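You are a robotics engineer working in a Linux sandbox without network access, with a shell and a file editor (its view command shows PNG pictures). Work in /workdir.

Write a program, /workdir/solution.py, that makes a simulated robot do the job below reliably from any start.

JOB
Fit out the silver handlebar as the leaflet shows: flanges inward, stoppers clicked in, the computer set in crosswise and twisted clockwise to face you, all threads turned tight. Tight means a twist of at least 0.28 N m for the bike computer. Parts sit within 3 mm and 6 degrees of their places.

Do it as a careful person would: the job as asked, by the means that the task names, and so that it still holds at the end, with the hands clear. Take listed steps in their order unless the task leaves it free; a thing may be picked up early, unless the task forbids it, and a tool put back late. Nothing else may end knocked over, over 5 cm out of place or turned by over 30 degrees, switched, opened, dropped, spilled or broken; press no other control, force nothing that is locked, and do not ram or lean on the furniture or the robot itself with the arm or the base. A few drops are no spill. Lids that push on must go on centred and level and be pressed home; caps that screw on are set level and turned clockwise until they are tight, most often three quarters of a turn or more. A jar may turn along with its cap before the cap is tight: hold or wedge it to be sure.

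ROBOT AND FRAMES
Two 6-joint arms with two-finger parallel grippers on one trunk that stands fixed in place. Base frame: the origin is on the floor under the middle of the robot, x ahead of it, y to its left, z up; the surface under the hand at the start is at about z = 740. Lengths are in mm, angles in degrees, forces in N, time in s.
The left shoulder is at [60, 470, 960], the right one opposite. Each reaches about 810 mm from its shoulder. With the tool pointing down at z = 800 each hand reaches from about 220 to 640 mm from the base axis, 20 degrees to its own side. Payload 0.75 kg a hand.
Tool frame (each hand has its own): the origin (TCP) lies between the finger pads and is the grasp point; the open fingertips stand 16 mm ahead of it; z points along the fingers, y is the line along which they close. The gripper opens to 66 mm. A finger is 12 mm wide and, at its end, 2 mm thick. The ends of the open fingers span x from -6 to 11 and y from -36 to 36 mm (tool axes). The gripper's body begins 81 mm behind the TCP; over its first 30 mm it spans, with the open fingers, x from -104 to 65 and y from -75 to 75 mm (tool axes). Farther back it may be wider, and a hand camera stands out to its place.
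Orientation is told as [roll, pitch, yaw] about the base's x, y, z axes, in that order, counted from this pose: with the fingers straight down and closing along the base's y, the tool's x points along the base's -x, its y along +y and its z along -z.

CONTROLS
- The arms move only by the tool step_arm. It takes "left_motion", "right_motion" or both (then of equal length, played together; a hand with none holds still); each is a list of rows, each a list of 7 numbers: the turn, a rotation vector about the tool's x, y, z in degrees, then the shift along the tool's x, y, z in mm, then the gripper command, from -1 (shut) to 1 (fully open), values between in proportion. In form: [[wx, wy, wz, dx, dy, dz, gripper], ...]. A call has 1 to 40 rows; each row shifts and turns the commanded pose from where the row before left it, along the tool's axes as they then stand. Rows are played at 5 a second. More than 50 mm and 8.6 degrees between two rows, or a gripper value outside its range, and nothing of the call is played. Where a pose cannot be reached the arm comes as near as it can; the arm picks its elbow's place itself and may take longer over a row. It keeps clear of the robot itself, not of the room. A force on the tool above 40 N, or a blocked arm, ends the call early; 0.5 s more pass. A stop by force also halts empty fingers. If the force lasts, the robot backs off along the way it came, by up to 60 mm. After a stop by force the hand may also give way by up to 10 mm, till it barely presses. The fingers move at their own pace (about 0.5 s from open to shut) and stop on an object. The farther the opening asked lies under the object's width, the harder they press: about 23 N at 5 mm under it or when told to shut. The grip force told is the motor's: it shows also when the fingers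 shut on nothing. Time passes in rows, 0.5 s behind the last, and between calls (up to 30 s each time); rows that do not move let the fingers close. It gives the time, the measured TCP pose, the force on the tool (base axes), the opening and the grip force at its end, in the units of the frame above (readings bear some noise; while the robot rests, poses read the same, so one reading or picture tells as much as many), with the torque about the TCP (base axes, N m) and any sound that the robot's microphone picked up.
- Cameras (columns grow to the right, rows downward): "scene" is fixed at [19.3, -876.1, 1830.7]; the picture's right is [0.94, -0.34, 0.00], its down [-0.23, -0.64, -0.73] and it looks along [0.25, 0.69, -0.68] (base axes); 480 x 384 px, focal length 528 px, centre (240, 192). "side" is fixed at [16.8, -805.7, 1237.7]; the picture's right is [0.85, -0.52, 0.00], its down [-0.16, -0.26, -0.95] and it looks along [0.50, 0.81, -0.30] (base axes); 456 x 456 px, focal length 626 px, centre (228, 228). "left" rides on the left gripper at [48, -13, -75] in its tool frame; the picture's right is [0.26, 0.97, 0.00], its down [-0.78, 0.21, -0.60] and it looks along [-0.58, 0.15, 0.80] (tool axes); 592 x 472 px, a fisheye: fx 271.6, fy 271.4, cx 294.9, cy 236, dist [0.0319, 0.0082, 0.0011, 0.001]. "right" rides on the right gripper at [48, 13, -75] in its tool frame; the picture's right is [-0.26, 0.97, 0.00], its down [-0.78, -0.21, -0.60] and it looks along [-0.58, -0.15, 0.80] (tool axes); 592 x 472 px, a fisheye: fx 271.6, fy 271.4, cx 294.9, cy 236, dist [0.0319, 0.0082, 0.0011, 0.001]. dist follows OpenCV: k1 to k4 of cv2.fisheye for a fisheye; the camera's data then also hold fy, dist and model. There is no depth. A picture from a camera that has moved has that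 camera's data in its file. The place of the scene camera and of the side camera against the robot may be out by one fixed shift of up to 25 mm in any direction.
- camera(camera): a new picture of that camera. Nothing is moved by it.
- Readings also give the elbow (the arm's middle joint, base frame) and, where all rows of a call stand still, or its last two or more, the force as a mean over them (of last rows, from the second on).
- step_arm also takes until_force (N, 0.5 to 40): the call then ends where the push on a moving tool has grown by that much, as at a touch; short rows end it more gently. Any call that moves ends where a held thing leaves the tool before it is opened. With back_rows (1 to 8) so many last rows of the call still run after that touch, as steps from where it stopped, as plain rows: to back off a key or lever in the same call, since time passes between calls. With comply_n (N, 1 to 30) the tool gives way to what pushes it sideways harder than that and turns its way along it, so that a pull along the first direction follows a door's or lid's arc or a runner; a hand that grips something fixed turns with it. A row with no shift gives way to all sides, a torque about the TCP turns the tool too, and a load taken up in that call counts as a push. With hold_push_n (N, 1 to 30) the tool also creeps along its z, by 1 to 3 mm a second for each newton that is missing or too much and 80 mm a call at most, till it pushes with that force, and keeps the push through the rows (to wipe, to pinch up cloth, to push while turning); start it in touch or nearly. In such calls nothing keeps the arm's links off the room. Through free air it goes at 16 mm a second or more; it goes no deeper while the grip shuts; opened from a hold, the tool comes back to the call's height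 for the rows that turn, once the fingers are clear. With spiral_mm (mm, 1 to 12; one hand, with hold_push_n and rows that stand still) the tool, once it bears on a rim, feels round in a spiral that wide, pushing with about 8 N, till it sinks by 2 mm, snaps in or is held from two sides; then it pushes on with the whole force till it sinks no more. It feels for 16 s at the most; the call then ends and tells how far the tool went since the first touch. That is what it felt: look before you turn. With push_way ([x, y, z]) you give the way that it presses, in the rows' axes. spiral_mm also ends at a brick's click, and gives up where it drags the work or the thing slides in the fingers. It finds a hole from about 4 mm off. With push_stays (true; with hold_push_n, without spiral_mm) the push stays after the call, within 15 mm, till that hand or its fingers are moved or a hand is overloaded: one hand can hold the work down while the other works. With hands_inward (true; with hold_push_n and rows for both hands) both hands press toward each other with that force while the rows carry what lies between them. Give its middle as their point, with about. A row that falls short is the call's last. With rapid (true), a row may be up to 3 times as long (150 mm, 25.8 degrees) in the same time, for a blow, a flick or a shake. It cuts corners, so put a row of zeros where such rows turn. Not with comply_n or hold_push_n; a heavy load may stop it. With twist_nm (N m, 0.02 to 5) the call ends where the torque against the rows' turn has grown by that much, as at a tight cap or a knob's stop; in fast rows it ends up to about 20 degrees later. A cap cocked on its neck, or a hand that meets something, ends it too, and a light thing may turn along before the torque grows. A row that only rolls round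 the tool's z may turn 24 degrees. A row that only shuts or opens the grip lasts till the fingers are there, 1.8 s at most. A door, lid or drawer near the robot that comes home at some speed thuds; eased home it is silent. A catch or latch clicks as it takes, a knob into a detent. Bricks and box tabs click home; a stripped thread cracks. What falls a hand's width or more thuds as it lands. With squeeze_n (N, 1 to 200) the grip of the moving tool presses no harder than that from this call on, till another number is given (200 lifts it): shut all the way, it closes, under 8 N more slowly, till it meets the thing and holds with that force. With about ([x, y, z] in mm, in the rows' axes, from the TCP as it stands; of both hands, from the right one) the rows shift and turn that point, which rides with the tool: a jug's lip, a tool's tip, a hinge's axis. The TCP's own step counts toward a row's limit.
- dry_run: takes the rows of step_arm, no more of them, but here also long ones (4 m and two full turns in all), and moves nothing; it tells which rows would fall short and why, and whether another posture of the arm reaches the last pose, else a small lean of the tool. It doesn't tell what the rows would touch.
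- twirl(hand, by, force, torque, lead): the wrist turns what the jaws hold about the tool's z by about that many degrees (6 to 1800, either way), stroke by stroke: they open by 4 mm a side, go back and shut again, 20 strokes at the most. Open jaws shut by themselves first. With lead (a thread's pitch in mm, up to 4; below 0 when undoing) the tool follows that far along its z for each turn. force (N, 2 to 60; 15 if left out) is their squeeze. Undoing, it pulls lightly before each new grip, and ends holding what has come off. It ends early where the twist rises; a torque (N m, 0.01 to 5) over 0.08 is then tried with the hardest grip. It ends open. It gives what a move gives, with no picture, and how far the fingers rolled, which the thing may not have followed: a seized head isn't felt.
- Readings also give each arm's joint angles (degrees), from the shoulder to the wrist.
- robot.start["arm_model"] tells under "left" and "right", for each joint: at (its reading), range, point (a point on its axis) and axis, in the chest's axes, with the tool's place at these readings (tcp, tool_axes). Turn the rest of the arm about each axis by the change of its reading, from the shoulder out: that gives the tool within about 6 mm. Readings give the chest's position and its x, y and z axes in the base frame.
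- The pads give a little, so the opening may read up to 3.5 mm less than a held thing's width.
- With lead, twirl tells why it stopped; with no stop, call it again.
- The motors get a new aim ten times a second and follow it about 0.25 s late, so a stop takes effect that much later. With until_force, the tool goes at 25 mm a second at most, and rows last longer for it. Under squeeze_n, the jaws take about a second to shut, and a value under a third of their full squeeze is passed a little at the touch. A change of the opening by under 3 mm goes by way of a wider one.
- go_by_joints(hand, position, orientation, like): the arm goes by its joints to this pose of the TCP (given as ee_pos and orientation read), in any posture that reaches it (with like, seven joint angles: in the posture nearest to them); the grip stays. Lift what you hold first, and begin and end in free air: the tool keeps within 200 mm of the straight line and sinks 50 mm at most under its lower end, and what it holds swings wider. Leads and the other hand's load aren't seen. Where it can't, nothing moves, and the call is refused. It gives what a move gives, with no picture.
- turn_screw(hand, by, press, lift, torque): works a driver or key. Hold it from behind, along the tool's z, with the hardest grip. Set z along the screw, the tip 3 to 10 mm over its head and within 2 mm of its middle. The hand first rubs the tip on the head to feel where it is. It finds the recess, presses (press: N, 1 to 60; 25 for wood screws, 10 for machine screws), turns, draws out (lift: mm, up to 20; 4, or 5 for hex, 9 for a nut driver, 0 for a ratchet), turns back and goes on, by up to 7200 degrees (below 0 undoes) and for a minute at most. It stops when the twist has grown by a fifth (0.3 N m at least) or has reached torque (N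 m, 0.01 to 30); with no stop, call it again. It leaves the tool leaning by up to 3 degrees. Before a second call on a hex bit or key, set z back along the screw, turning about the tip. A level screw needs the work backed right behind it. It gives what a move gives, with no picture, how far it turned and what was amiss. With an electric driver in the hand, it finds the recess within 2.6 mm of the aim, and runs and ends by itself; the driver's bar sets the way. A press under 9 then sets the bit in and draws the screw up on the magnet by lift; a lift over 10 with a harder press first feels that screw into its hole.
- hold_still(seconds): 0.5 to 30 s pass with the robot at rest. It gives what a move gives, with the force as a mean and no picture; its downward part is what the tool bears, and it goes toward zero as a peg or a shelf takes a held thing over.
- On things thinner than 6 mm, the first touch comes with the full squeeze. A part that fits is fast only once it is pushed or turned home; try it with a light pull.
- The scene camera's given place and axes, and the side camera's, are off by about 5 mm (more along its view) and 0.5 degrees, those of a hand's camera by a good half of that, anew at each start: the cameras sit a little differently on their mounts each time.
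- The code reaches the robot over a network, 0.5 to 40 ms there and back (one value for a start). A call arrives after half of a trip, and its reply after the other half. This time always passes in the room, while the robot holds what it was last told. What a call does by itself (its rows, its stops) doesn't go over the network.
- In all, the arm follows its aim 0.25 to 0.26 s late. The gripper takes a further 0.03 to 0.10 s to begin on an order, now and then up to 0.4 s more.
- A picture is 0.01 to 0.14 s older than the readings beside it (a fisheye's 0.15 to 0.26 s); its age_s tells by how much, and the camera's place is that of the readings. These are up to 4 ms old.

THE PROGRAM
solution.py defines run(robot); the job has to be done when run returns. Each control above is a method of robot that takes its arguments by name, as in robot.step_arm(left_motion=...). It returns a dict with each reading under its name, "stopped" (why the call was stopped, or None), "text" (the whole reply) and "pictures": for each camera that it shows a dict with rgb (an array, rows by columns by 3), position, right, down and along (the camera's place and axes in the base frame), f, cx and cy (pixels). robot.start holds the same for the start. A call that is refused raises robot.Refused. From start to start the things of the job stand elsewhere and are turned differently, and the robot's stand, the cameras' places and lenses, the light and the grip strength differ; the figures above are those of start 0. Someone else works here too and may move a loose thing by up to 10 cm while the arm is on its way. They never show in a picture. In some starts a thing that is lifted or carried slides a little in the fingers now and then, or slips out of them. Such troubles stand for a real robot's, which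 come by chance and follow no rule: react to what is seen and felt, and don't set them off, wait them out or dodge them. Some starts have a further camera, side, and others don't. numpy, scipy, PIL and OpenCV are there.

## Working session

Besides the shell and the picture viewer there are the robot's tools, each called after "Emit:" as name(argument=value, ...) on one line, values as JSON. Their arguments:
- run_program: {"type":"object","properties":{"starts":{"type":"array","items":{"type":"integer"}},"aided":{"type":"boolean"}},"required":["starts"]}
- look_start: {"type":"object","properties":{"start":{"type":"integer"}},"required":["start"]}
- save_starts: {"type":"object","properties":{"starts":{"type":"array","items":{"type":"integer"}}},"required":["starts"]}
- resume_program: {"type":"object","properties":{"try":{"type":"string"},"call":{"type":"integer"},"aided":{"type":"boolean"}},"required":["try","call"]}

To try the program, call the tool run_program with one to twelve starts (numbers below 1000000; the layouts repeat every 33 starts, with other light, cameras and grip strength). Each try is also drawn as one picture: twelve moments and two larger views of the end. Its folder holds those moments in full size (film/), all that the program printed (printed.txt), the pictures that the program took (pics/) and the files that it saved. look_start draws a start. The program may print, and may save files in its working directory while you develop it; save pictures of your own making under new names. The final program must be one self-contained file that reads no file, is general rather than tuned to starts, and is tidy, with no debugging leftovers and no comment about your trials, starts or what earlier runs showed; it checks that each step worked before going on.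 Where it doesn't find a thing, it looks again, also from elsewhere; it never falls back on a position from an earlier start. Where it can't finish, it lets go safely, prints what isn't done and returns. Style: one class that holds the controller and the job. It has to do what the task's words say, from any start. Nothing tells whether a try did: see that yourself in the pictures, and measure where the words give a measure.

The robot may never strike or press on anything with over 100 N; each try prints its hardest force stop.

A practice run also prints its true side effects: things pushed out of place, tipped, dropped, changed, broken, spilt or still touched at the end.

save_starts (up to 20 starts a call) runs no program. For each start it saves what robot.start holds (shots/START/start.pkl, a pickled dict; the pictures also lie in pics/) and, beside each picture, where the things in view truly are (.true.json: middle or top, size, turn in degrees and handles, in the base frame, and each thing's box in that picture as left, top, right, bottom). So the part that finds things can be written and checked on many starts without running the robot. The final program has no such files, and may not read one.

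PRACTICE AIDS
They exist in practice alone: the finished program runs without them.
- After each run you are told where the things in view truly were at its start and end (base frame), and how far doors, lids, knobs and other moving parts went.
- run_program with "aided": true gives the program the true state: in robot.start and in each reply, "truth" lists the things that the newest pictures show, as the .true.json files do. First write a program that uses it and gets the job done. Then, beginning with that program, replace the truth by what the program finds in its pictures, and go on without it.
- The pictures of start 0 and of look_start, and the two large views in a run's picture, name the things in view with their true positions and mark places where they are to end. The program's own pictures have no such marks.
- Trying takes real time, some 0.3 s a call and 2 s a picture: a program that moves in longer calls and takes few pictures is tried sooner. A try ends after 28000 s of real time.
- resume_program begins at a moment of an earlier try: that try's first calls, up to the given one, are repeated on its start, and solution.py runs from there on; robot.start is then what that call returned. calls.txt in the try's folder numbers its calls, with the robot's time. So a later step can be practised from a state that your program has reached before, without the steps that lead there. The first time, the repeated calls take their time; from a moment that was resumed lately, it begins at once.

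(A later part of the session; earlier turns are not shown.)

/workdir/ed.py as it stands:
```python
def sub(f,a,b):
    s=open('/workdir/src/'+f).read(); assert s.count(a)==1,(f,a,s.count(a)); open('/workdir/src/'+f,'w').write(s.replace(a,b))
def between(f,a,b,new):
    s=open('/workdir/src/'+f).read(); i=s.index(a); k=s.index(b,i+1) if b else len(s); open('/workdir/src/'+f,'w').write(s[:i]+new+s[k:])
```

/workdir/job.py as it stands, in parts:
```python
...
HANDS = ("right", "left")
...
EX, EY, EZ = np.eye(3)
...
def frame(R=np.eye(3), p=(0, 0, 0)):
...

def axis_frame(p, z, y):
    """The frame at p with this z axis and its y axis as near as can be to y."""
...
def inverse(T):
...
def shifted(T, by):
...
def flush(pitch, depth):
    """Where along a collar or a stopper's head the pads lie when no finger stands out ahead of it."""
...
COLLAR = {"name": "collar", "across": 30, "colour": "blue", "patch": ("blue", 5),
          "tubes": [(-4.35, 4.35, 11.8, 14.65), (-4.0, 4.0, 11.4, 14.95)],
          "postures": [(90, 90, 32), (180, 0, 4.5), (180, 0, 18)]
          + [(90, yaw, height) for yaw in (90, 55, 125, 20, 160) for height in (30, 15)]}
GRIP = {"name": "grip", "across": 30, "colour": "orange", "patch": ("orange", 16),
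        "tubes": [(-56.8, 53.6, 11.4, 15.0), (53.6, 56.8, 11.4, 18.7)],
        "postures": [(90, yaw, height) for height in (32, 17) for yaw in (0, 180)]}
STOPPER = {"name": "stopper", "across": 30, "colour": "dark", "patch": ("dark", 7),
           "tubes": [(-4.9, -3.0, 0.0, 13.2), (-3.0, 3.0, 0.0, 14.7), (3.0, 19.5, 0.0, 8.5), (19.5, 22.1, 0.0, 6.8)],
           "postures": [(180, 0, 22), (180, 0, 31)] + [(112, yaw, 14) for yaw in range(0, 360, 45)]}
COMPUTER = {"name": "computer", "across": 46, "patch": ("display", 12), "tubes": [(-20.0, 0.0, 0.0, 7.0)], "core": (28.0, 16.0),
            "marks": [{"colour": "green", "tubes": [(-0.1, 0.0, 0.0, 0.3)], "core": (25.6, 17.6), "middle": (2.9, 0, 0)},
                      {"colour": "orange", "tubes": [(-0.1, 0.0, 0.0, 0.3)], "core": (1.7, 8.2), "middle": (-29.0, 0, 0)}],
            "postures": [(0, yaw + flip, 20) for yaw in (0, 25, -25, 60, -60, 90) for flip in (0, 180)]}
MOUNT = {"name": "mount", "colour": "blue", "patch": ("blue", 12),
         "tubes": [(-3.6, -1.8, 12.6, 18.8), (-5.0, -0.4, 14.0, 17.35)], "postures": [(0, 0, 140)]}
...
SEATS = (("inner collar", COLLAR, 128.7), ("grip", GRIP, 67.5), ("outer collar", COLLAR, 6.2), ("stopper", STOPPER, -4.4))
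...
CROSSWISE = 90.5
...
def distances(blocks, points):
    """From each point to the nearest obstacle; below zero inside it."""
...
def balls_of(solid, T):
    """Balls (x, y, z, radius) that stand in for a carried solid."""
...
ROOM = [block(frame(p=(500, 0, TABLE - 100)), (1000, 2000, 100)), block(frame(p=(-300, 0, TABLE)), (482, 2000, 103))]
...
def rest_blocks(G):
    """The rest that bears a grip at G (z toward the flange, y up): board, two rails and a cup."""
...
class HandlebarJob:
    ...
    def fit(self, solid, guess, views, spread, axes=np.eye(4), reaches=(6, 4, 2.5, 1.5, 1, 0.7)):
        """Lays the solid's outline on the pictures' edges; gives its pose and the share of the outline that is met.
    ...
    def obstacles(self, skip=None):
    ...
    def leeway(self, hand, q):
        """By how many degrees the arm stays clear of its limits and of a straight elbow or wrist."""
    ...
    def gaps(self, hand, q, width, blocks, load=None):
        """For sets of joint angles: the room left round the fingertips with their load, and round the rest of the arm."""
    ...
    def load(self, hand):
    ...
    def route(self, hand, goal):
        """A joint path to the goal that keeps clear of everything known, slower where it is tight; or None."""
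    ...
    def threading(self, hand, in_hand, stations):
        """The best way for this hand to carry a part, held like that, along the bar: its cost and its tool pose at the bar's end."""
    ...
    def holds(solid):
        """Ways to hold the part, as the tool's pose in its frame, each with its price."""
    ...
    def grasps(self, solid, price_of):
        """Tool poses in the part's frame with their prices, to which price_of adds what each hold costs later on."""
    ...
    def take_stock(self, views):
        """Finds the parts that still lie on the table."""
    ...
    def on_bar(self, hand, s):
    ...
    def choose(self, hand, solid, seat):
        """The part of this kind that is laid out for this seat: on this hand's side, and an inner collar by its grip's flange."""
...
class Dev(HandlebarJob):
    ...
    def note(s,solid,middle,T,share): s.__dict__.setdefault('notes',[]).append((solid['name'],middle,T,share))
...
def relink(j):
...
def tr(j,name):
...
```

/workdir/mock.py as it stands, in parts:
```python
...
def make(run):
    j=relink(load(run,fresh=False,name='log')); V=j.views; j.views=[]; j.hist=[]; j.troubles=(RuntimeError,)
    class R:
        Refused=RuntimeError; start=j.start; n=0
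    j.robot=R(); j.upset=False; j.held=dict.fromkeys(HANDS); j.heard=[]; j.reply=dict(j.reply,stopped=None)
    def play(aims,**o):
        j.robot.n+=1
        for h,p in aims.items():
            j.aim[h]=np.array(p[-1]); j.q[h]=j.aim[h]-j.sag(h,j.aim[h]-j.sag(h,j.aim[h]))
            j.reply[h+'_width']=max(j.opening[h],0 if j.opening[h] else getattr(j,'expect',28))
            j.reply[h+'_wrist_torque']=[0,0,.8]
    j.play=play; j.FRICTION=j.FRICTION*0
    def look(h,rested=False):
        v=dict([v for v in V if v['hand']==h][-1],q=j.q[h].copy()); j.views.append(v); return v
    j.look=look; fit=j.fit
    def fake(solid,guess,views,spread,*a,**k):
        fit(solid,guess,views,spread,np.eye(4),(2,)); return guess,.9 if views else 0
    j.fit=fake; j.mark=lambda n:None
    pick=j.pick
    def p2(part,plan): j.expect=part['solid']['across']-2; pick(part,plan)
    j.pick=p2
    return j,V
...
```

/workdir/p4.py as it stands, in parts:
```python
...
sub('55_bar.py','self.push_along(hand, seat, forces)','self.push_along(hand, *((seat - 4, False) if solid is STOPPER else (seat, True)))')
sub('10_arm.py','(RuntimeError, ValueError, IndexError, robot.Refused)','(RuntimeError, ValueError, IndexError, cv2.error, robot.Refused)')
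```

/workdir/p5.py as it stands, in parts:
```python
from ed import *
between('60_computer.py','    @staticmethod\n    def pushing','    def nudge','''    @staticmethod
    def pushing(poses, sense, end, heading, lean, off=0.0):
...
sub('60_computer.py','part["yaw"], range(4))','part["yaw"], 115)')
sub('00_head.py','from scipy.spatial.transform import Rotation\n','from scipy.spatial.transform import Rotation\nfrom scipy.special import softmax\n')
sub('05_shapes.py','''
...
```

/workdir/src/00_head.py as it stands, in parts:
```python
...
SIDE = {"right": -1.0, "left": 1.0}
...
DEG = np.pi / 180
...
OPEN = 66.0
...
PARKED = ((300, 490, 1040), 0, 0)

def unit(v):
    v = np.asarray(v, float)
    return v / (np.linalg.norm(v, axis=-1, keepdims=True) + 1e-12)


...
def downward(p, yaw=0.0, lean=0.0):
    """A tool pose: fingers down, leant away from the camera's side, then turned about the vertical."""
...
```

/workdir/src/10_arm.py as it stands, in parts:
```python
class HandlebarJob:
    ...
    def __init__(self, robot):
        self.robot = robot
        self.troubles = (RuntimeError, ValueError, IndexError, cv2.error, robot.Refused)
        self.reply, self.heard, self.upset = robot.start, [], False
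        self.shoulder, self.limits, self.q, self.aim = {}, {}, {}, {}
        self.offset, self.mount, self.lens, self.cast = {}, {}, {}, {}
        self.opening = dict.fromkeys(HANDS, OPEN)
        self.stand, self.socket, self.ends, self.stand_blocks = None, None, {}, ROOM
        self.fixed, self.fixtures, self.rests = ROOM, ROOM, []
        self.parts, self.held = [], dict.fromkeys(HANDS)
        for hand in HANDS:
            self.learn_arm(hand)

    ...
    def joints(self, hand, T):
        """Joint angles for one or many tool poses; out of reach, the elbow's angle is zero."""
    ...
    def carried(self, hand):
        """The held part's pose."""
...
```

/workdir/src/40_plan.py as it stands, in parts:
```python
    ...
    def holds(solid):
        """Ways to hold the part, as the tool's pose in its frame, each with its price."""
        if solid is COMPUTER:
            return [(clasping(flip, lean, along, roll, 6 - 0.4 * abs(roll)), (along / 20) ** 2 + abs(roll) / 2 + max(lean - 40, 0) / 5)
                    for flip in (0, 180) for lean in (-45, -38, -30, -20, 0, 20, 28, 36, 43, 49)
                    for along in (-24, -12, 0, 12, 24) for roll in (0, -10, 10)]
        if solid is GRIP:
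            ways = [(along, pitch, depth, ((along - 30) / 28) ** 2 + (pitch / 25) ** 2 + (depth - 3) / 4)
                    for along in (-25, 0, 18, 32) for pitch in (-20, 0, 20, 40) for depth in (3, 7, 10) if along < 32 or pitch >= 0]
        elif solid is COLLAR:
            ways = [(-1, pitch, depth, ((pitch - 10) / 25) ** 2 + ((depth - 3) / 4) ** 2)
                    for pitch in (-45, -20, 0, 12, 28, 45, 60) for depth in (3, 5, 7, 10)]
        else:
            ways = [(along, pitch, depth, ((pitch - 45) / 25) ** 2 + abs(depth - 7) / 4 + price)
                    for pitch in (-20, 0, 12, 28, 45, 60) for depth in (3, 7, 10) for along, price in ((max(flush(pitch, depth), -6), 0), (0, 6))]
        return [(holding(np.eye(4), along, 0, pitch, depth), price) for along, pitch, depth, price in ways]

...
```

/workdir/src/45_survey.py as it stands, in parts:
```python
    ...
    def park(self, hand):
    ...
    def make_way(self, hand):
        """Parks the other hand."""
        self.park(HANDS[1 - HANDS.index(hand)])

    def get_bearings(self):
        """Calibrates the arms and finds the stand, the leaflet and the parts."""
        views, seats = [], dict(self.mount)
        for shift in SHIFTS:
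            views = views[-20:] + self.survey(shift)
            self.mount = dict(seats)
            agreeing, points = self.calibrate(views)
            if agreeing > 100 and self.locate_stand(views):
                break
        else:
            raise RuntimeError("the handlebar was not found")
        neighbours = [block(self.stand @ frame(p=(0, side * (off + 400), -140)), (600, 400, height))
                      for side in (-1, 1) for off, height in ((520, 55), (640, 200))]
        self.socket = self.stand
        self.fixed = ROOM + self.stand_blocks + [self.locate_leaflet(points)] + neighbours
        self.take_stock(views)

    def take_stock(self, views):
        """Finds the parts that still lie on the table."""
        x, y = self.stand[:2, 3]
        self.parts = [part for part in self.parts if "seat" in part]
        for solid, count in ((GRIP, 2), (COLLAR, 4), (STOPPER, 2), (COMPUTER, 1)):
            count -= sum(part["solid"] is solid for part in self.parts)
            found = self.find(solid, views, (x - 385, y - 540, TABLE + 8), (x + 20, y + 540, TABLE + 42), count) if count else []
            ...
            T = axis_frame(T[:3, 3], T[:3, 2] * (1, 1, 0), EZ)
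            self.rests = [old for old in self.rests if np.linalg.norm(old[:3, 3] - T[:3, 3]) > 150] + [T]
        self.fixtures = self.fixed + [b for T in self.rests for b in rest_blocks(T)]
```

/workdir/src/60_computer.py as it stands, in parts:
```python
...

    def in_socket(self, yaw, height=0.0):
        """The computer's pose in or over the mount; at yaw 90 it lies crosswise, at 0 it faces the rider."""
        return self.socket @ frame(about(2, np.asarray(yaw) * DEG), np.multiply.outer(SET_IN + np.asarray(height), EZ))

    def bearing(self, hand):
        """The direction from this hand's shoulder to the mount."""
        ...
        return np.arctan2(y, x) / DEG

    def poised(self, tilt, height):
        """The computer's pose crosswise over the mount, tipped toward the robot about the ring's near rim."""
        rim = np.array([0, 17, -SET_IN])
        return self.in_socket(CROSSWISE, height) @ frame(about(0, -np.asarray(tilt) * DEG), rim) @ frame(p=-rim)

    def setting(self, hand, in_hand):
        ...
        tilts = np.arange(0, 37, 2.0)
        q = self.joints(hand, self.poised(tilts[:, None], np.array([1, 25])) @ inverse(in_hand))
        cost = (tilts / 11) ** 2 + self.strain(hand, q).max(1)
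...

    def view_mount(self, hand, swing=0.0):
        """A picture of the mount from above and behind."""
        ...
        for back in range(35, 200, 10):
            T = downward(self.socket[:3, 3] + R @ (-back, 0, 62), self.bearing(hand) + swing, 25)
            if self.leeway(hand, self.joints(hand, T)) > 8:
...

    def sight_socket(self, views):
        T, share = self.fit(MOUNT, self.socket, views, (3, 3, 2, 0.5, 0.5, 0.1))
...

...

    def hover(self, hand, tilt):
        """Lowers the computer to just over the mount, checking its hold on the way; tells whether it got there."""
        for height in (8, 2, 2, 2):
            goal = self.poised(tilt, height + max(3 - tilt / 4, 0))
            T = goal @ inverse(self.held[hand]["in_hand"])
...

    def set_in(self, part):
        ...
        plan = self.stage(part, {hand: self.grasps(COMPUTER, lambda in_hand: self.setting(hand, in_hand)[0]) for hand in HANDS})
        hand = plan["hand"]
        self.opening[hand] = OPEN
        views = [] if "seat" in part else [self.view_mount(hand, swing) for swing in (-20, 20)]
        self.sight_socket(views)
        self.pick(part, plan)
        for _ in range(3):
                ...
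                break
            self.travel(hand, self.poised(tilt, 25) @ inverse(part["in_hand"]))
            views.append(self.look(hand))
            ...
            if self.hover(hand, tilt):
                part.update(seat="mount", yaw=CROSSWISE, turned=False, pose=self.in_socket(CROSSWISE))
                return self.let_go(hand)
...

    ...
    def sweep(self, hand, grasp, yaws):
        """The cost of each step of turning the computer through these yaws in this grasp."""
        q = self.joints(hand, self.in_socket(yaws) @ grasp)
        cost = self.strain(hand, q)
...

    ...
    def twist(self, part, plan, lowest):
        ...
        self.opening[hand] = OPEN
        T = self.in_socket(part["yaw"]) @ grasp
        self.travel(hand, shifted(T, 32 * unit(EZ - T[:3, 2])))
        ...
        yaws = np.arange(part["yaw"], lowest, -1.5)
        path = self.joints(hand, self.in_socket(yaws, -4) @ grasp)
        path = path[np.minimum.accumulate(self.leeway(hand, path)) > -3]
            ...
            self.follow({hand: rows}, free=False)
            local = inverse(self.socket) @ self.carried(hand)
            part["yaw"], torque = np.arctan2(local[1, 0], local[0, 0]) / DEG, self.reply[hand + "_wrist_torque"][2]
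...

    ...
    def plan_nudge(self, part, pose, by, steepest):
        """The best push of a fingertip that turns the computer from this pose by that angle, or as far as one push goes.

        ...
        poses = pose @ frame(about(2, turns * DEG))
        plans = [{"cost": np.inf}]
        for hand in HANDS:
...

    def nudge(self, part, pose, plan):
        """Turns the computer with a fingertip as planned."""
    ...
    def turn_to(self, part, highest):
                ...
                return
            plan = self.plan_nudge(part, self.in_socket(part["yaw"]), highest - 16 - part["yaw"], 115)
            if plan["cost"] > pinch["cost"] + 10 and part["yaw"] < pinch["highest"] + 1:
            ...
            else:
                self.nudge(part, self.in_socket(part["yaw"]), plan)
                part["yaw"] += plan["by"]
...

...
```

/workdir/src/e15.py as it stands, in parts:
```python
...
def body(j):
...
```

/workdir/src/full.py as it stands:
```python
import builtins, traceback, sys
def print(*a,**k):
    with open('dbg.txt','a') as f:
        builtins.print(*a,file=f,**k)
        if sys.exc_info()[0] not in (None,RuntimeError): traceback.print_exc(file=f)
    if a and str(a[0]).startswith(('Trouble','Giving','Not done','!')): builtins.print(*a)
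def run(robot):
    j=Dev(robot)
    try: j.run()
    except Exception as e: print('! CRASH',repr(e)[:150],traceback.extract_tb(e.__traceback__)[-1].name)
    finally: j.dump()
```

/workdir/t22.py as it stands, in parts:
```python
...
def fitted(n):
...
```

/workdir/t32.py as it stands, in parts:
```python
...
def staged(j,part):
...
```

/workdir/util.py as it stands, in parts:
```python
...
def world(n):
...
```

View /workdir/runs/044_start90/film.png

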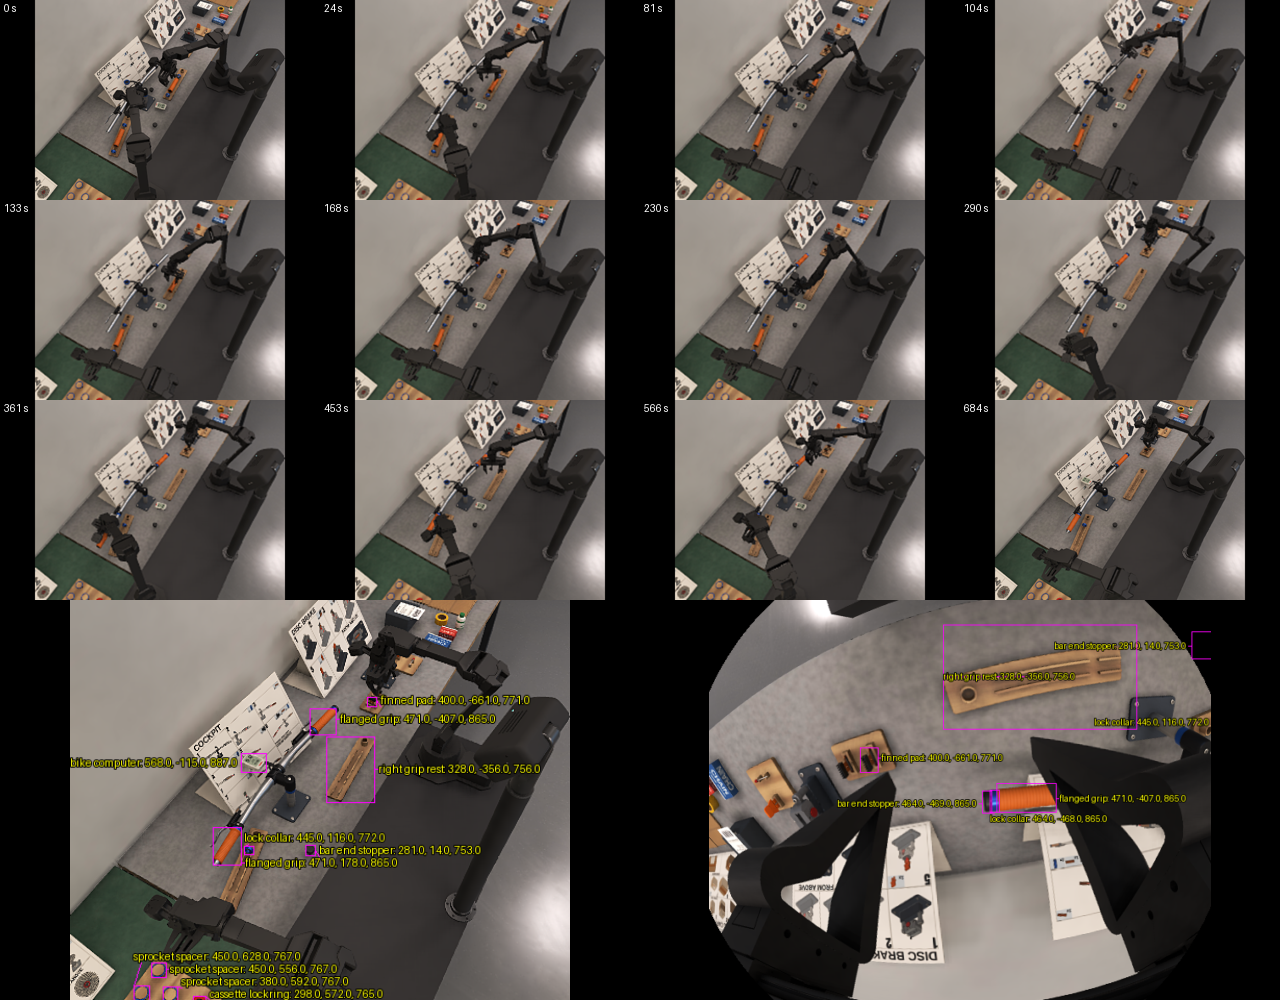

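```bash
cd /workdir && sed -n 60,100p util.py; cat > t38.py <<'E'
from t32 import *
def whole(n,noise,rng,computer=False):
    j=world(n); j.socket=j.stand; j.offset={h:np.zeros(6) for h in HANDS}; out=[]
    for p in j.parts: p['pose']=shifted(p['pose'],rng.normal(0,noise,3)*(1,1,.3))
    for hand in HANDS:
        for name,solid,seat in SEATS:
            part=j.choose(hand,solid,seat); stations=np.linspace(-solid["tubes"][-1][1]-25,seat,3)
            j.uses={hand:j.grasps(solid,lambda ih:j.threading(hand,ih,stations)[0])}; p0=part['pose'][:2,3].round(); r=staged(j,part)
            if 'relay' in r or 'FAIL' in r or float(r.split('c')[-1])>12: out.append('%s %s %s: %s'%(hand[0],name,p0,r))
            part['seat']=hand,seat; part['pose']=j.on_bar(hand,seat)
    return out
if __name__=='__main__':
    rng=np.random.default_rng(int(sys.argv[1]))
    for n in map(int,sys.argv[2:] or range(33)):
        t=time.time(); o=whole(n,0,rng); sys.stdout.write('%d %.0fs %s\n'%(n,time.time()-t,' | '.join(o))); sys.stdout.flush()
E
(python3 t38.py 0 $(seq 0 2 32) > /tmp/a.txt &  python3 t38.py 0 $(seq 1 2 32) > /tmp/b.txt; wait); cat /tmp/a.txt /tmp/b.txt | sort -n
```

```text
        if e: sc.append((len(e[0])*np.median(e[3]),v['n'],v))
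    return [s[2] for s in sorted(sc,key=lambda s:-s[0])[:n]]
def shapefit(make,p,groups,its=5,spread=(5,5,5,10,10,.1),prior=1.):
    # groups: list of [j,T,views]; joint Gauss-Newton over shape and poses
    p=np.array(p,float); p0=p.copy()
    for it in range(its):
        S=make(p); n=len(p); H=np.zeros((n+6*len(groups),)*2); g=np.zeros(len(H)); H[:n,:n]=np.eye(n)/prior**2; g[:n]=(p0-p)/prior**2; rs=[]
        for gi,G in enumerate(groups):
            j,T,V=G; T,sh=j.fit(S,T,V,spread,(2.5,1.5,1,.7,.7)); G[1]=T
            idx=np.r_[:n,n+6*gi:n+6*gi+6]; H[idx[n:],idx[n:]]+=(np.array(spread)*np.repeat([1,DEG],3))**-2.
            for v in V:
                e=j.edges(S,T,v,1)
                if not e: continue
                P,N,off,sc,con=e; eye=(inverse(T)@j.camera(v))[:3,3]; Js=[]
                for k in range(n):
                    P2,N2=outline(make(p+.1*np.eye(n)[k]),eye); d=np.linalg.norm(P[:,None]-P2[None],axis=2); b=d.argmin(1)
                    Js.append(((P2[b]-P)*N).sum(1)/.1*(d.min(1)<.3))
                J=np.c_[np.array(Js).T,N,np.cross(P,N)]; noise=.4/sc+.05; w=np.clip(con/.15,0,1)**2/(1+(off/1.5/noise)**2)**2/(4*noise**2)
                H[np.ix_(idx,idx)]+=J.T@(J*w[:,None]); g[idx]+=J.T@(w*off); rs+=list(np.abs(off*sc)[con>.1])
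        x=np.linalg.solve(H,g); p=p+x[:n]
        for gi,G in enumerate(groups): G[1]=G[1]@nudged(np.eye(4),x[n+6*gi:n+6*gi+6])
    print(p,'+-',np.sqrt(np.diag(np.linalg.inv(H)))[:n],'median px',np.median(rs))
    return p
def render(j,v,blocks,box=None,sc=2,g=.6):
    x0,y0,x1,y1=box or (0,0,592,472)
    px=np.stack(np.meshgrid(np.arange(x0,x1,1.),np.arange(y0,y1,1.)),-1); C=j.camera(v); R=(to_rays(v['lens'],px)@C[:3,:3].T).reshape(-1,3); t=np.full(len(R),10.); act=np.arange(len(R))
    for _ in range(40):
        d=np.concatenate([distances(blocks,C[:3,3]+R[a]*t[a,None]) for a in np.array_split(act,max(1,len(act)//20000))]); t[act]+=d; act=act[(d>.05)&(t[act]<900)]
        if not len(act): break
    t=np.minimum(t,900).reshape(px.shape[:2]).astype(np.float32)
    e=(np.abs(cv2.Laplacian(t,cv2.CV_32F))>3)&(t<=cv2.blur(t,(3,3)))
    im=cv2.resize(bright(v['rgb'],g)[y0:y1,x0:x1],None,fx=sc,fy=sc,interpolation=cv2.INTER_CUBIC)
    ys,xs=np.nonzero(e); im[ys*sc+sc//2,xs*sc+sc//2]=(0,255,0)
    cv2.putText(im,str(v.get('n','')),(2,12),0,.45,(255,255,0),1)
    return im
def world(n):
    j=load('006_start13'); M=pickle.load(open('/workdir/mounts.pkl','rb'))[n]; th=truth(n)
    j.stand=frame(p=[*M,881]); j.stand_blocks=stand_blocks(j.stand); j.ends={h:j.stand@bar_end(SIDE[h]) for h in HANDS}
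    lf=[t for t in th if t['name']=='handlebar leaflet']
    c,y=(np.array(lf[0]['centre'])-[20,0,0],lf[0]['yaw']+90) if lf else (np.array([M[0]+30,M[1],873]),0)
    j.fixtures=ROOM+j.stand_blocks+[block(frame(about(2,y*DEG)@about(1,-54*DEG),c)@frame(p=(0,0,-30)),(230,250,33))]
0 3s 
1 3s l stopper [421. -50.]: relay:r r0 c8 l r0 c0
2 2s 
3 2s 
4 2s 
5 2s 
6 2s r outer collar [ 414. -300.]: r r0 c14
7 2s 
8 1s r inner collar [ 477. -201.]: r r0 c13
9 2s 
10 2s l outer collar [426. 200.]: l r0 c17
11 2s 
12 2s 
13 1s 
14 2s l grip [475. 359.]: l r0 c25 | l outer collar [471. 266.]: l r0 c13
15 1s 
16 2s r inner collar [ 493. -219.]: r r0 c21 | r grip [ 482. -313.]: r r0 c22
17 2s r inner collar [ 428. -164.]: r r0 c17
18 2s 
19 1s l grip [481. 217.]: l r0 c18 | l outer collar [494. 125.]: l r0 c23
20 2s 
21 3s l grip [481. 275.]: l r0 c22 | l outer collar [483. 181.]: l r0 c19 | l stopper [478. -98.]: relay:r r0 c1 l r0 c0
22 2s l outer collar [526. 117.]: l r0 c19
23 2s 
24 2s l grip [422. 207.]: l r0 c17 | l outer collar [444. 116.]: l r0 c32
25 2s r inner collar [ 484. -172.]: r r0 c15 | r grip [ 482. -266.]: r r0 c22
26 2s r inner collar [499. -66.]: r r0 c23 | r grip [ 496. -161.]: r r0 c27 | r outer collar [ 494. -254.]: r r0 c36 | l grip [465. 324.]: l r0 c15
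27 2s r inner collar [ 477. -159.]: r r0 c13 | l grip [469. 295.]: l r0 c17
28 2s 
29 2s r inner collar [ 494. -140.]: r r0 c24 | r grip [ 470. -231.]: r r0 c20
30 2s r inner collar [ 440. -190.]: r r0 c20 | r grip [ 415. -281.]: r r0 c15
31 2s l grip [472. 184.]: l r0 c15 | l outer collar [492.  92.]: l r0 c24
32 2s 
```

```bash
cd /workdir && cat > t39.py <<'E'
from t32 import *
def explain(j,part,hand,top=6):
    solid=part['solid']; holds=j.holds(solid); g,pr=j.grasps(solid,lambda ih:0); tools=part['pose']@g; per=len(g)//len(holds)
    ok=np.flatnonzero(tools[:,2,2]<-.1); q=j.joints(hand,tools[ok]); lw=j.leeway(hand,q); ok,q,lw=ok[lw>-3],q[lw>-3],lw[lw>-3]
    B=np.array(j.obstacles(part)); tips,body=j.gaps(hand,q,solid['across']+9,B); shut=j.gaps(hand,q,solid['across']-2,B)[0]
    m=np.minimum(np.minimum(tips,shut)+1,body-2)
    for k in np.argsort(-m)[:top]:
        T=tools[ok[k]]; print_('   hold %d z %s y %s x %s tips %.1f shut %.1f body %.1f leeway %.0f'%(ok[k]//per,T[:3,2].round(2),T[:3,1].round(2),T[:3,0].round(2),tips[k],shut[k],body[k],lw[k]))
print_=lambda s:sys.stdout.write(s+'\n')
if __name__=='__main__':
    j=relink(load('044_start90',fresh=False,name='step6'))
    p=[p for p in j.parts if p['solid'] is COLLAR and 'seat' not in p][0]; print_('%s %s stand %s end %s'%(p['pose'][:3,3],p['pose'][:3,2],j.stand[:3,3],j.ends['left'][:3,3])); explain(j,p,'left')
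    j=world(24); j.offset={h:np.zeros(6) for h in HANDS}; j.parts+=[{'solid':so,'pose':j.on_bar('left',s),'seat':('left',s)} for _,so,s in SEATS[:2]]; j.parts=[p for p in j.parts if p['solid'] is not GRIP or 'seat' in p]
    p=min(j.parts,key=lambda p:np.linalg.norm(p['pose'][:3,3]-(444,116,772))); print_('%s %s'%(p['pose'][:3,3],j.ends['left'][:3,3])); explain(j,p,'left')
    j=relink(load('044_start96',fresh=False)); j.parts=[]; j.rests=[]; j.take_stock(j.views[:20])
    p=min(j.parts,key=lambda p:np.linalg.norm(p['pose'][:3,3]-(440,-190,772))); print_('%s %s stand %s end %s'%(p['pose'][:3,3],p['pose'][:3,2],j.stand[:3,3],j.ends['right'][:3,3])); explain(j,p,'right')
    for p in j.parts: print_('%s %s %s'%(p['solid']['name'],p['pose'][:3,3],p['pose'][:3,2]))
E
python3 t39.py
```

```text
[446.67 110.29 771.  ] [ 0.21 -0.98  0.01] stand [ 569.15 -119.25  880.68] end [468.27 236.74 864.11]
   hold 11 z [ 0.49  0.1  -0.87] y [0.85 0.19 0.5 ] x [-0.21  0.98 -0.01] tips 3.3 shut -1.5 body 3.5 leeway 24
   hold 10 z [ 0.57  0.11 -0.81] y [-0.79 -0.18 -0.59] x [ 0.21 -0.98  0.01] tips -0.2 shut -1.7 body 10.5 leeway 2
   hold 10 z [ 0.57  0.11 -0.81] y [0.79 0.18 0.59] x [-0.21  0.98 -0.01] tips -0.1 shut -1.7 body 10.4 leeway 23
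   hold 15 z [ 0.52 -0.11 -0.85] y [-0.85 -0.19 -0.5 ] x [ 0.1  -0.98  0.19] tips 2.9 shut -1.9 body 2.3 leeway -1
   hold 11 z [ 0.73  0.15 -0.67] y [0.65 0.15 0.74] x [-0.21  0.98 -0.01] tips -1.6 shut -1.9 body 18.5 leeway 21
   hold 11 z [ 0.73  0.15 -0.67] y [-0.65 -0.15 -0.74] x [ 0.21 -0.98  0.01] tips -1.7 shut -1.9 body 18.6 leeway 21
[444. 116. 772.] [466.  243.  864.7]
   hold 11 z [ 0.49  0.12 -0.87] y [0.84 0.21 0.5 ] x [-0.24  0.97  0.  ] tips 3.8 shut -0.5 body 4.6 leeway 24
   hold 15 z [ 0.52 -0.08 -0.85] y [-0.84 -0.21 -0.5 ] x [ 0.14 -0.97  0.18] tips 3.5 shut -1.2 body 6.0 leeway 5
   hold 11 z [ 0.72  0.18 -0.67] y [0.65 0.16 0.74] x [-0.24  0.97  0.  ] tips -1.1 shut -1.2 body 19.9 leeway 21
   hold 11 z [ 0.72  0.18 -0.67] y [-0.65 -0.16 -0.74] x [ 0.24 -0.97  0.  ] tips -1.1 shut -1.2 body 19.9 leeway 22
   hold 7 z [ 0.54 -0.22 -0.81] y [0.84 0.21 0.5 ] x [-0.06  0.95 -0.3 ] tips 3.2 shut -1.6 body 4.2 leeway 2
   hold 7 z [ 0.53  0.48 -0.7 ] y [-0.72 -0.18 -0.67] x [ 0.45 -0.86 -0.25] tips -0.2 shut -1.7 body 16.5 leeway 3
[ 443.88 -183.42  769.52] [-0.24 -0.97 -0.02] stand [567.64  -9.29 881.58] end [ 469.59 -366.37  864.39]
   hold 11 z [ 0.65 -0.14 -0.75] y [ 0.72 -0.2   0.66] x [0.24 0.97 0.02] tips -0.6 shut -1.8 body 20.9 leeway 24
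   hold 11 z [ 0.65 -0.14 -0.75] y [-0.72  0.2  -0.66] x [-0.24 -0.97 -0.02] tips -0.6 shut -1.8 body 20.9 leeway 25
   hold 11 z [ 0.48 -0.1  -0.87] y [-0.84  0.22 -0.49] x [-0.24 -0.97 -0.02] tips 2.5 shut -1.9 body 9.2 leeway 21
   hold 11 z [ 0.48 -0.1  -0.87] y [ 0.84 -0.22  0.49] x [0.24 0.97 0.02] tips 2.5 shut -1.9 body 11.9 leeway 3
   hold 9 z [ 0.48 -0.1  -0.87] y [-0.84  0.22 -0.49] x [-0.24 -0.97 -0.02] tips -1.8 shut -1.9 body 4.6 leeway 20
   hold 9 z [ 0.48 -0.1  -0.87] y [ 0.84 -0.22  0.49] x [0.24 0.97 0.02] tips -1.8 shut -2.0 body 7.5 leeway 3
grip [307.69 231.18 771.78] [0.06 1.   0.01]
grip [ 419.04 -275.11  772.14] [ 0.26  0.97 -0.  ]
collar [301.84 137.58 771.51] [-0.07 -1.    0.03]
collar [313.23 325.72 772.31] [-0.07 -1.    0.  ]
collar [ 395.33 -365.46  772.05] [-0.24 -0.97  0.01]
collar [ 443.88 -183.42  769.52] [-0.24 -0.97 -0.02]
stopper [ 278.31 -327.45  761.87] [ 0. -0. -1.]
stopper [410.25  34.23 769.9 ] [-0. -0. -1.]
computer [321.66 -19.67 760.24] [-0.02  0.    1.  ]
```

```bash
cd /workdir && sed -n 100,110p util.py; cat > /tmp/e.py <<'E'
from ed import *
sub('40_plan.py','for pitch in (-20, 0, 20, 40) for depth in (3, 7, 10) if','for pitch in (-20, 0, 20, 40) for depth in (3, 7, 10, 12.5) if')
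sub('40_plan.py','for pitch in (-45, -20, 0, 12, 28, 45, 60) for depth in (3, 5, 7, 10)]','for pitch in (-45, -20, 0, 12, 28, 45, 60) for depth in (3, 5, 7, 10, 12.5)]')
sub('45_survey.py','''> 150] + [T]
''','''> 150] + [T]
        for rest in self.rests:
            for part in (part for part in self.parts if part["solid"] is COLLAR):
                local = inverse(rest) @ part["pose"]
                if np.hypot(*local[:2, 3]) < 5 and abs(local[2, 2]) > 0.98:
                    part["pose"] = rest @ frame(p=local[2, 3] * EZ)
''')
E
PYTHONPATH=. python3 /tmp/e.py; ./build.sh full.py; cat > t38.py <<'E'
from t32 import *
def whole(n,noise,rng,lim=12):
    j=world(n); j.socket=j.stand; j.offset={h:np.zeros(6) for h in HANDS}; out=[]
    d=rng.normal(0,noise,3)*(1,1,.5); nr=len(j.fixtures)-4*2
    for p in j.parts: p['pose']=shifted(p['pose'],d)
    j.fixtures=j.fixtures[:nr]+[b for p in j.parts if p['solid'] is GRIP for b in rest_blocks(axis_frame(p['pose'][:3,3],p['pose'][:3,2],EZ))]
    for hand in HANDS:
        for name,solid,seat in SEATS:
            part=j.choose(hand,solid,seat); stations=np.linspace(-solid["tubes"][-1][1]-25,seat,3)
            j.uses={hand:j.grasps(solid,lambda ih:j.threading(hand,ih,stations)[0])}; p0=part['pose'][:2,3].round(); r=staged(j,part)
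            if 'relay' in r or 'FAIL' in r or float(r.split('c')[-1])>lim: out.append('%s %s %s: %s'%(hand[0],name,p0,r))
            part['seat']=hand,seat; part['pose']=j.on_bar(hand,seat)
    return out
if __name__=='__main__':
    rng=np.random.default_rng(0); N=int(sys.argv[1])
    for n in map(int,sys.argv[2:] or range(33)):
        o=[x for k in range(max(N,1)) for x in whole(n,3 if N else 0,rng,28 if N else 12)]
        if o: sys.stdout.write('%d %s\n'%(n,' | '.join(o))); sys.stdout.flush()
E
(python3 t38.py 0 $(seq 0 2 32) > /tmp/a.txt &  python3 t38.py 0 $(seq 1 2 32) > /tmp/b.txt; wait); cat /tmp/a.txt /tmp/b.txt | sort -n; (python3 t38.py 8 $(seq 0 2 32) > /tmp/a.txt &  python3 t38.py 8 $(seq 1 2 32) > /tmp/b.txt; wait); cat /tmp/a.txt /tmp/b.txt | sort -n | cut -c1-400
```

```text
    j.fixtures=ROOM+j.stand_blocks+[block(frame(about(2,y*DEG)@about(1,-54*DEG),c)@frame(p=(0,0,-30)),(230,250,33))]
    rests=[t for t in th if 'grip rest' in t['name']]
    for nm,so,T in tposes(th):
        if abs(T[1,3]-M[1])>500: continue
        if so in (GRIP,COLLAR):
            r=min(rests,key=lambda r:abs(np.cross([np.cos(r['yaw']*DEG),np.sin(r['yaw']*DEG),0],T[:3,3]-r['centre'])[2])+.3*np.linalg.norm(T[:3,3]-r['centre']))
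            T=axis_frame(T[:3,3],-np.array([np.cos(r['yaw']*DEG),np.sin(r['yaw']*DEG),0]),EZ)
            if so is GRIP: j.fixtures+=rest_blocks(T)
        if so is COMPUTER: T=shifted(T,[0,0,-2])
        if so is STOPPER and T[2,3]<761.5: T=frame(about(2,-51*DEG-np.pi/2)@about(1,112*DEG),T[:3,3]-[0,0,7])
        j.parts.append({'solid':so,'pose':T})
1 l stopper [421. -50.]: relay:r r0 c8 l r0 c0
14 l grip [475. 359.]: l r0 c16
16 r inner collar [ 493. -219.]: r r0 c13 | r grip [ 482. -313.]: r r0 c14
19 l outer collar [494. 125.]: l r0 c16
21 l stopper [478. -98.]: relay:r r0 c1 l r0 c0
24 l outer collar [444. 116.]: l r0 c17
25 r grip [ 482. -266.]: r r0 c14
26 r inner collar [499. -66.]: r r0 c15 | r grip [ 496. -161.]: r r0 c15 | r outer collar [ 494. -254.]: r r0 c21
29 r inner collar [ 494. -140.]: r r0 c14 | r grip [ 470. -231.]: r r0 c14
31 l outer collar [492.  92.]: l r0 c15
1 l stopper [421. -50.]: relay:r r0 c9 l r0 c0 | l stopper [421. -52.]: relay:r r0 c7 l r0 c0 | l stopper [425. -47.]: relay:r r0 c24 l r0 c0 | l stopper [417. -52.]: relay:r r0 c3 l r0 c0 | l stopper [414. -51.]: relay:r r0 c2 l r0 c0 | l stopper [419. -52.]: relay:r r0 c5 l r0 c0 | l stopper [422. -47.]: relay:r r0 c18 l r0 c0 | l stopper [425. -52.]: relay:r r0 c16 l r0 c0
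21 l stopper [482. -99.]: relay:r r0 c1 l r0 c0 | l stopper [477. -93.]: relay:r r0 c1 l r0 c0 | l stopper [477. -90.]: relay:r r0 c1 l r0 c0 | l stopper [474. -97.]: relay:r r0 c1 l r0 c0 | l stopper [ 481. -101.]: relay:r r0 c1 l r0 c0 | l stopper [ 481. -100.]: relay:r r0 c1 l r0 c0 | l stopper [476. -91.]: relay:r r0 c1 l r0 c0 | l stopper [ 477. -101.]: relay:r r0 c1 l r0 c0
```

```bash
cd /workdir && cat > /tmp/e.py <<'E'
from ed import *
f='60_computer.py'
sub('10_arm.py','self.stand, self.socket, self.ends, self.stand_blocks = None, None, {}, ROOM','self.stand, self.sockets, self.ends, self.stand_blocks = None, {}, {}, ROOM')
sub('45_survey.py','self.socket = self.stand','self.sockets = dict.fromkeys(HANDS, self.stand)')
sub(f,'''    def in_socket(self, yaw, height=0.0):
        """The computer's pose in or over the mount; at yaw 90 it lies crosswise, at 0 it faces the rider."""
        return self.socket @''','''    def in_socket(self, hand, yaw, height=0.0):
        """The computer's pose in or over the mount as this hand sees it; at yaw 90 it lies crosswise, at 0 it faces the rider."""
        return self.sockets[hand] @''')
sub(f,'def poised(self, tilt, height)','def poised(self, hand, tilt, height)')
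sub(f,'self.in_socket(CROSSWISE, height)','self.in_socket(hand, CROSSWISE, height)')
sub(f,'self.poised(tilts[:, None]','self.poised(hand, tilts[:, None]')
sub(f,'downward(self.socket[:3, 3] + R','downward(self.stand[:3, 3] + R')
between(f,'    def sight_socket(','    def hover(','''    def sight_socket(self, hand, views):
        T, share = self.fit(MOUNT, self.sockets[hand], views, (3, 3, 2, 0.5, 0.5, 0.1))
        self.note(MOUNT, self.sockets[hand][:3, 3], T, share)
        print("  socket", hand, T[:3, 3], share)
        if share > 0.5:
            self.sockets[hand] = frame(self.stand[:3, :3], T[:3, 3])

    def read_computer(self, part):
        """Looks at the computer on the mount and notes its yaw; tells whether it sits in the socket."""
        hand = "left" if self.stand[1, 3] > 0 else "right"
        yaw, views, others = part["yaw"], [], [other for other in self.parts if other is not part]
        for swing in (0, 20, -20):
            views.append(self.view_mount(hand, swing))
            best = (None, 0.0)
            for off in sorted(range(-180, 180, 12), key=abs):
                best = max(best, self.fit(COMPUTER, self.in_socket(hand, yaw + off), views, (3, 3, 1, 3, 3, 10)), key=lambda fit: fit[1])
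                if best[1] > 0.8:
                    break
            self.note(COMPUTER, self.in_socket(hand, yaw)[:3, 3], *best)
            if best[1] > 0.55:
                local = inverse(self.in_socket(hand, yaw)) @ best[0]
                part["pose"], part["yaw"] = best[0], yaw + np.arctan2(local[1, 0], local[0, 0]) / DEG
                self.parts = others + [part]
                print("  read %.1f" % part["yaw"], local[:3, 3], local[:2, 2] / DEG, best[1], tr(self, "bike computer"))
                return np.hypot(*local[:2, 3]) < 4 and local[2, 3] < 2.5 and local[2, 2] > np.cos(4 * DEG)
        self.parts = others
        raise RuntimeError("the computer is not on the mount")

''')
sub(f,'goal = self.poised(tilt, height','goal = self.poised(hand, tilt, height')
sub(f,'''        hand = plan["hand"]
        self.opening[hand] = OPEN
        views = [] if "seat" in part else [self.view_mount(hand, swing) for swing in (-20, 20)]
        self.sight_socket(views)
''','''        hand, views = plan["hand"], []
        for looking in () if "seat" in part else (other_than(hand), hand):
            self.opening[looking] = OPEN
            views = [self.view_mount(looking, swing) for swing in (-20, 20)]
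            self.sight_socket(looking, views)
''')
sub(f,'self.poised(tilt, 25)','self.poised(hand, tilt, 25)')
sub(f,'''            self.sight_socket(views)
''','''            self.sight_socket(hand, views)
''')
sub(f,'pose=self.in_socket(CROSSWISE)','pose=self.in_socket(hand, CROSSWISE)')
sub(f,'self.joints(hand, self.in_socket(yaws) @ grasp)','self.joints(hand, self.in_socket(hand, yaws) @ grasp)')
sub(f,'T = self.in_socket(part["yaw"]) @ grasp','T = self.in_socket(hand, part["yaw"]) @ grasp')
sub(f,'self.in_socket(yaws, -4)','self.in_socket(hand, yaws, -4)')
sub(f,'inverse(self.socket) @ self.carried(hand)','inverse(self.stand) @ self.carried(hand)')
sub(f,'self.plan_nudge(part, self.in_socket(part["yaw"]),','self.plan_nudge(part, self.in_socket(pinch["hand"], part["yaw"]),')
sub(f,'self.nudge(part, self.in_socket(part["yaw"]), plan)','self.nudge(part, self.in_socket(plan["hand"], part["yaw"]), plan)')
sub(f,'plans = [{"cost": np.inf}]','plans = [{"cost": np.inf, "hand": HANDS[0]}]')
sub('45_survey.py','self.park(HANDS[1 - HANDS.index(hand)])','self.park(other_than(hand))')
sub('00_head.py','def unit(v):','''def other_than(hand):
    return HANDS[1 - HANDS.index(hand)]


def unit(v):''')
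E
PYTHONPATH=. python3 /tmp/e.py; ./build.sh full.py; grep -n "socket\b" src/[0-8]*.py | grep -v "in_socket\|sight_socket\|\"" ; sed -i 's/j.socket=j.stand/j.sockets=dict.fromkeys(HANDS,j.stand)/' t22.py t38.py; cat > t40.py <<'E'
from t32 import *
for n in (0,3,4,12,11,5,8,2,1,13):
    j=fitted(n); out=[]
    for hand in HANDS:
        P=downward(np.multiply(PARKED[0],(1,SIDE[hand],1))); j.q[hand]=j.joints(hand,P)
    for hand in HANDS:
        def travel(h,T):
            g=j.joints(h,T); p=j.route(h,g) if j.leeway(h,g)>-2 else None
            out.append('%s d%.0f lw%.0f %s'%(h[0],np.linalg.norm((T@j.mount[h])[:3,3]-j.stand[:3,3]),j.leeway(h,g),None if p is None else len(p))); j.q[h]=g
        j.travel=travel; j.look=lambda h:None; j.make_way=lambda h:None
        for s in (-20,20): j.view_mount(hand,s)
    sys.stdout.write('%d %s %s\n'%(n,j.stand[:2,3],' | '.join(out)))
E
python3 t40.py
```

```text
0 [670.  85.] r d291 lw10 22 | r d291 lw10 9 | l d194 lw15 17 | l d194 lw15 10
3 [620.  85.] r d255 lw11 23 | r d255 lw11 9 | l d156 lw12 18 | l d156 lw12 8
4 [620.  35.] r d219 lw10 22 | r d219 lw10 10 | l d178 lw10 18 | l d178 lw10 10
12 [670. -65.] r d202 lw13 19 | r d202 lw13 10 | l d282 lw14 18 | l d282 lw14 9
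11 [ 670. -115.] r d178 lw13 18 | r d178 lw13 10 | l d291 lw-13 None | l d291 lw-13 None
5 [620. -15.] r d194 lw14 21 | r d194 lw14 10 | l d211 lw14 19 | l d211 lw14 10
8 [620. -65.] r d163 lw9 19 | r d163 lw9 9 | l d246 lw15 19 | l d246 lw15 10
2 [ 620. -115.] r d155 lw22 18 | r d155 lw22 9 | l d282 lw15 19 | l d282 lw15 9
1 [570. -15.] r d163 lw16 21 | r d163 lw16 9 | l d178 lw14 20 | l d178 lw14 10
13 [ 570. -115.] r d155 lw32 18 | r d155 lw32 10 | l d246 lw14 20 | l d246 lw14 9
```

```bash
cd /workdir && cat > /tmp/e.py <<'E'
from ed import *
f='60_computer.py'
sub(f,'for looking in () if "seat" in part else (other_than(hand), hand):','for looking in () if "seat" in part else (*{self.nearer_hand()} - {hand}, hand):')
sub(f,'hand = "left" if self.stand[1, 3] > 0 else "right"\n        yaw','hand = self.nearer_hand()\n        yaw')
sub(f,'    def bearing(self, hand):','''    def nearer_hand(self):
        return "left" if self.stand[1, 3] > 0 else "right"

    def bearing(self, hand):''')
sub('45_survey.py','self.park(other_than(hand))','self.park(HANDS[1 - HANDS.index(hand)])')
sub('00_head.py','''def other_than(hand):
    return HANDS[1 - HANDS.index(hand)]


''','')
E
PYTHONPATH=. python3 /tmp/e.py; ./build.sh full.py; cat > t41.py <<'E'
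from t32 import *
# stoppers moved by up to 10 cm
rng=np.random.default_rng(2); N=int(sys.argv[1]); tot=0; bad=0
for n in map(int,sys.argv[2:]):
    j=world(n); j.sockets=dict.fromkeys(HANDS,j.stand); j.offset={h:np.zeros(6) for h in HANDS}; out=[]
    for hand in HANDS:
        for name,solid,seat in SEATS:
            part=j.choose(hand,solid,seat)
            if solid is STOPPER:
                stations=np.linspace(-solid["tubes"][-1][1]-25,seat,3); T=part['pose']; k=0
                j.uses={hand:j.grasps(solid,lambda ih:j.threading(hand,ih,stations)[0])}
                for _ in range(200):
                    a=rng.uniform(0,7); P=shifted(T,rng.uniform(40,100)*np.array([np.cos(a),np.sin(a),0])); P[2,3]=762; b=balls_of(solid,P)
                    if (distances(j.obstacles(part)[1:],b[:,:3])>b[:,3]+5).all():
                        part['pose']=P; r=staged(j,part); k+=1; tot+=1
                        if 'FAIL' in r: bad+=1; out.append('%s %s'%((P[:2,3]-j.stand[:2,3]).round(),r))
                        if k==N: break
            part['seat']=hand,seat; part['pose']=j.on_bar(hand,seat)
    if out: sys.stdout.write('%d %s\n'%(n,' | '.join(out))); sys.stdout.flush()
sys.stdout.write('%d of %d\n'%(bad,tot))
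E
(python3 t41.py 5 $(seq 0 2 32) > /tmp/a.txt &  python3 t41.py 5 $(seq 1 2 32) > /tmp/b.txt; wait); cat /tmp/a.txt /tmp/b.txt; python3 mock.py 044_start65 | tail -3
```

```text
0 of 170
1 [-63. -39.] FAIL
17 [ -64. -107.] FAIL | [-69. -50.] FAIL
3 of 160
  thumb 14 [] #123 [-8.43 39.06  1.17  1.77  0.8   3.95] F [2.7, 0.4, 0.8] w 28
  thumb 19 [] #124 [-11.72  52.57   1.83   2.31   1.01   5.39] F [2.7, 0.4, 0.8] w 28
  gap 3.9 0.9 ['snap']Traceback (most recent call last):
  File "/workdir/mock.py", line 34, in <module>
    try: j.fit_computer()
         ~~~~~~~~~~~~~~^^
  File "/workdir/job.py", line 1671, in fit_computer
    self.set_in(part)
    ~~~~~~~~~~~^^^^^^
  File "/workdir/job.py", line 1495, in set_in
    plan = self.stage(part, {hand: self.grasps(COMPUTER, lambda in_hand: self.setting(hand, in_hand)[0]) for hand in HANDS})
                                   ~~~~~~~~~~~^^^^^^^^^^^^^^^^^^^^^^^^^^^^^^^^^^^^^^^^^^^^^^^^^^^^^^^^^^
  File "/workdir/job.py", line 988, in grasps
    prices = [price + price_of(inverse(hold)) for hold, price in holds]
                      ~~~~~~~~^^^^^^^^^^^^^^^
  File "/workdir/job.py", line 1495, in <lambda>
    plan = self.stage(part, {hand: self.grasps(COMPUTER, lambda in_hand: self.setting(hand, in_hand)[0]) for hand in HANDS})
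                                                                         ~~~~~~~~~~~~^^^^^^^^^^^^^^^
  File "/workdir/job.py", line 1432, in setting
    q = self.joints(hand, self.poised(hand, tilts[:, None], np.array([1, 25])) @ inverse(in_hand))
                          ~~~~~~~~~~~^^^^^^^^^^^^^^^^^^^^^^^^^^^^^^^^^^^^^^^^^
  File "/workdir/job.py", line 1427, in poised
    return self.in_socket(hand, CROSSWISE, height) @ frame(about(0, -np.asarray(tilt) * DEG), rim) @ frame(p=-rim)
           ~~~~~~~~~~~~~~^^^^^^^^^^^^^^^^^^^^^^^^^
  File "/workdir/job.py", line 1414, in in_socket
    return self.sockets[hand] @ frame(about(2, np.asarray(yaw) * DEG), np.multiply.outer(SET_IN + np.asarray(height), EZ))
           ~~~~~~~~~~~~^^^^^^
KeyError: 'right'
```

```bash
cd /workdir && sed -i 's/j.robot=R(); /j.robot=R(); j.sockets=dict.fromkeys(HANDS,j.stand); /' mock.py && python3 mock.py 044_start65 | tail -3
```

```text
  over 24 #229 [ -1.2    0.43 -12.15   0.44   0.92   0.01] F [0.6, 0.3, 0.1] w 44
  hold computer 0.90 [0. 0. 0.] 0
the computer cannot be brought over the mount
```

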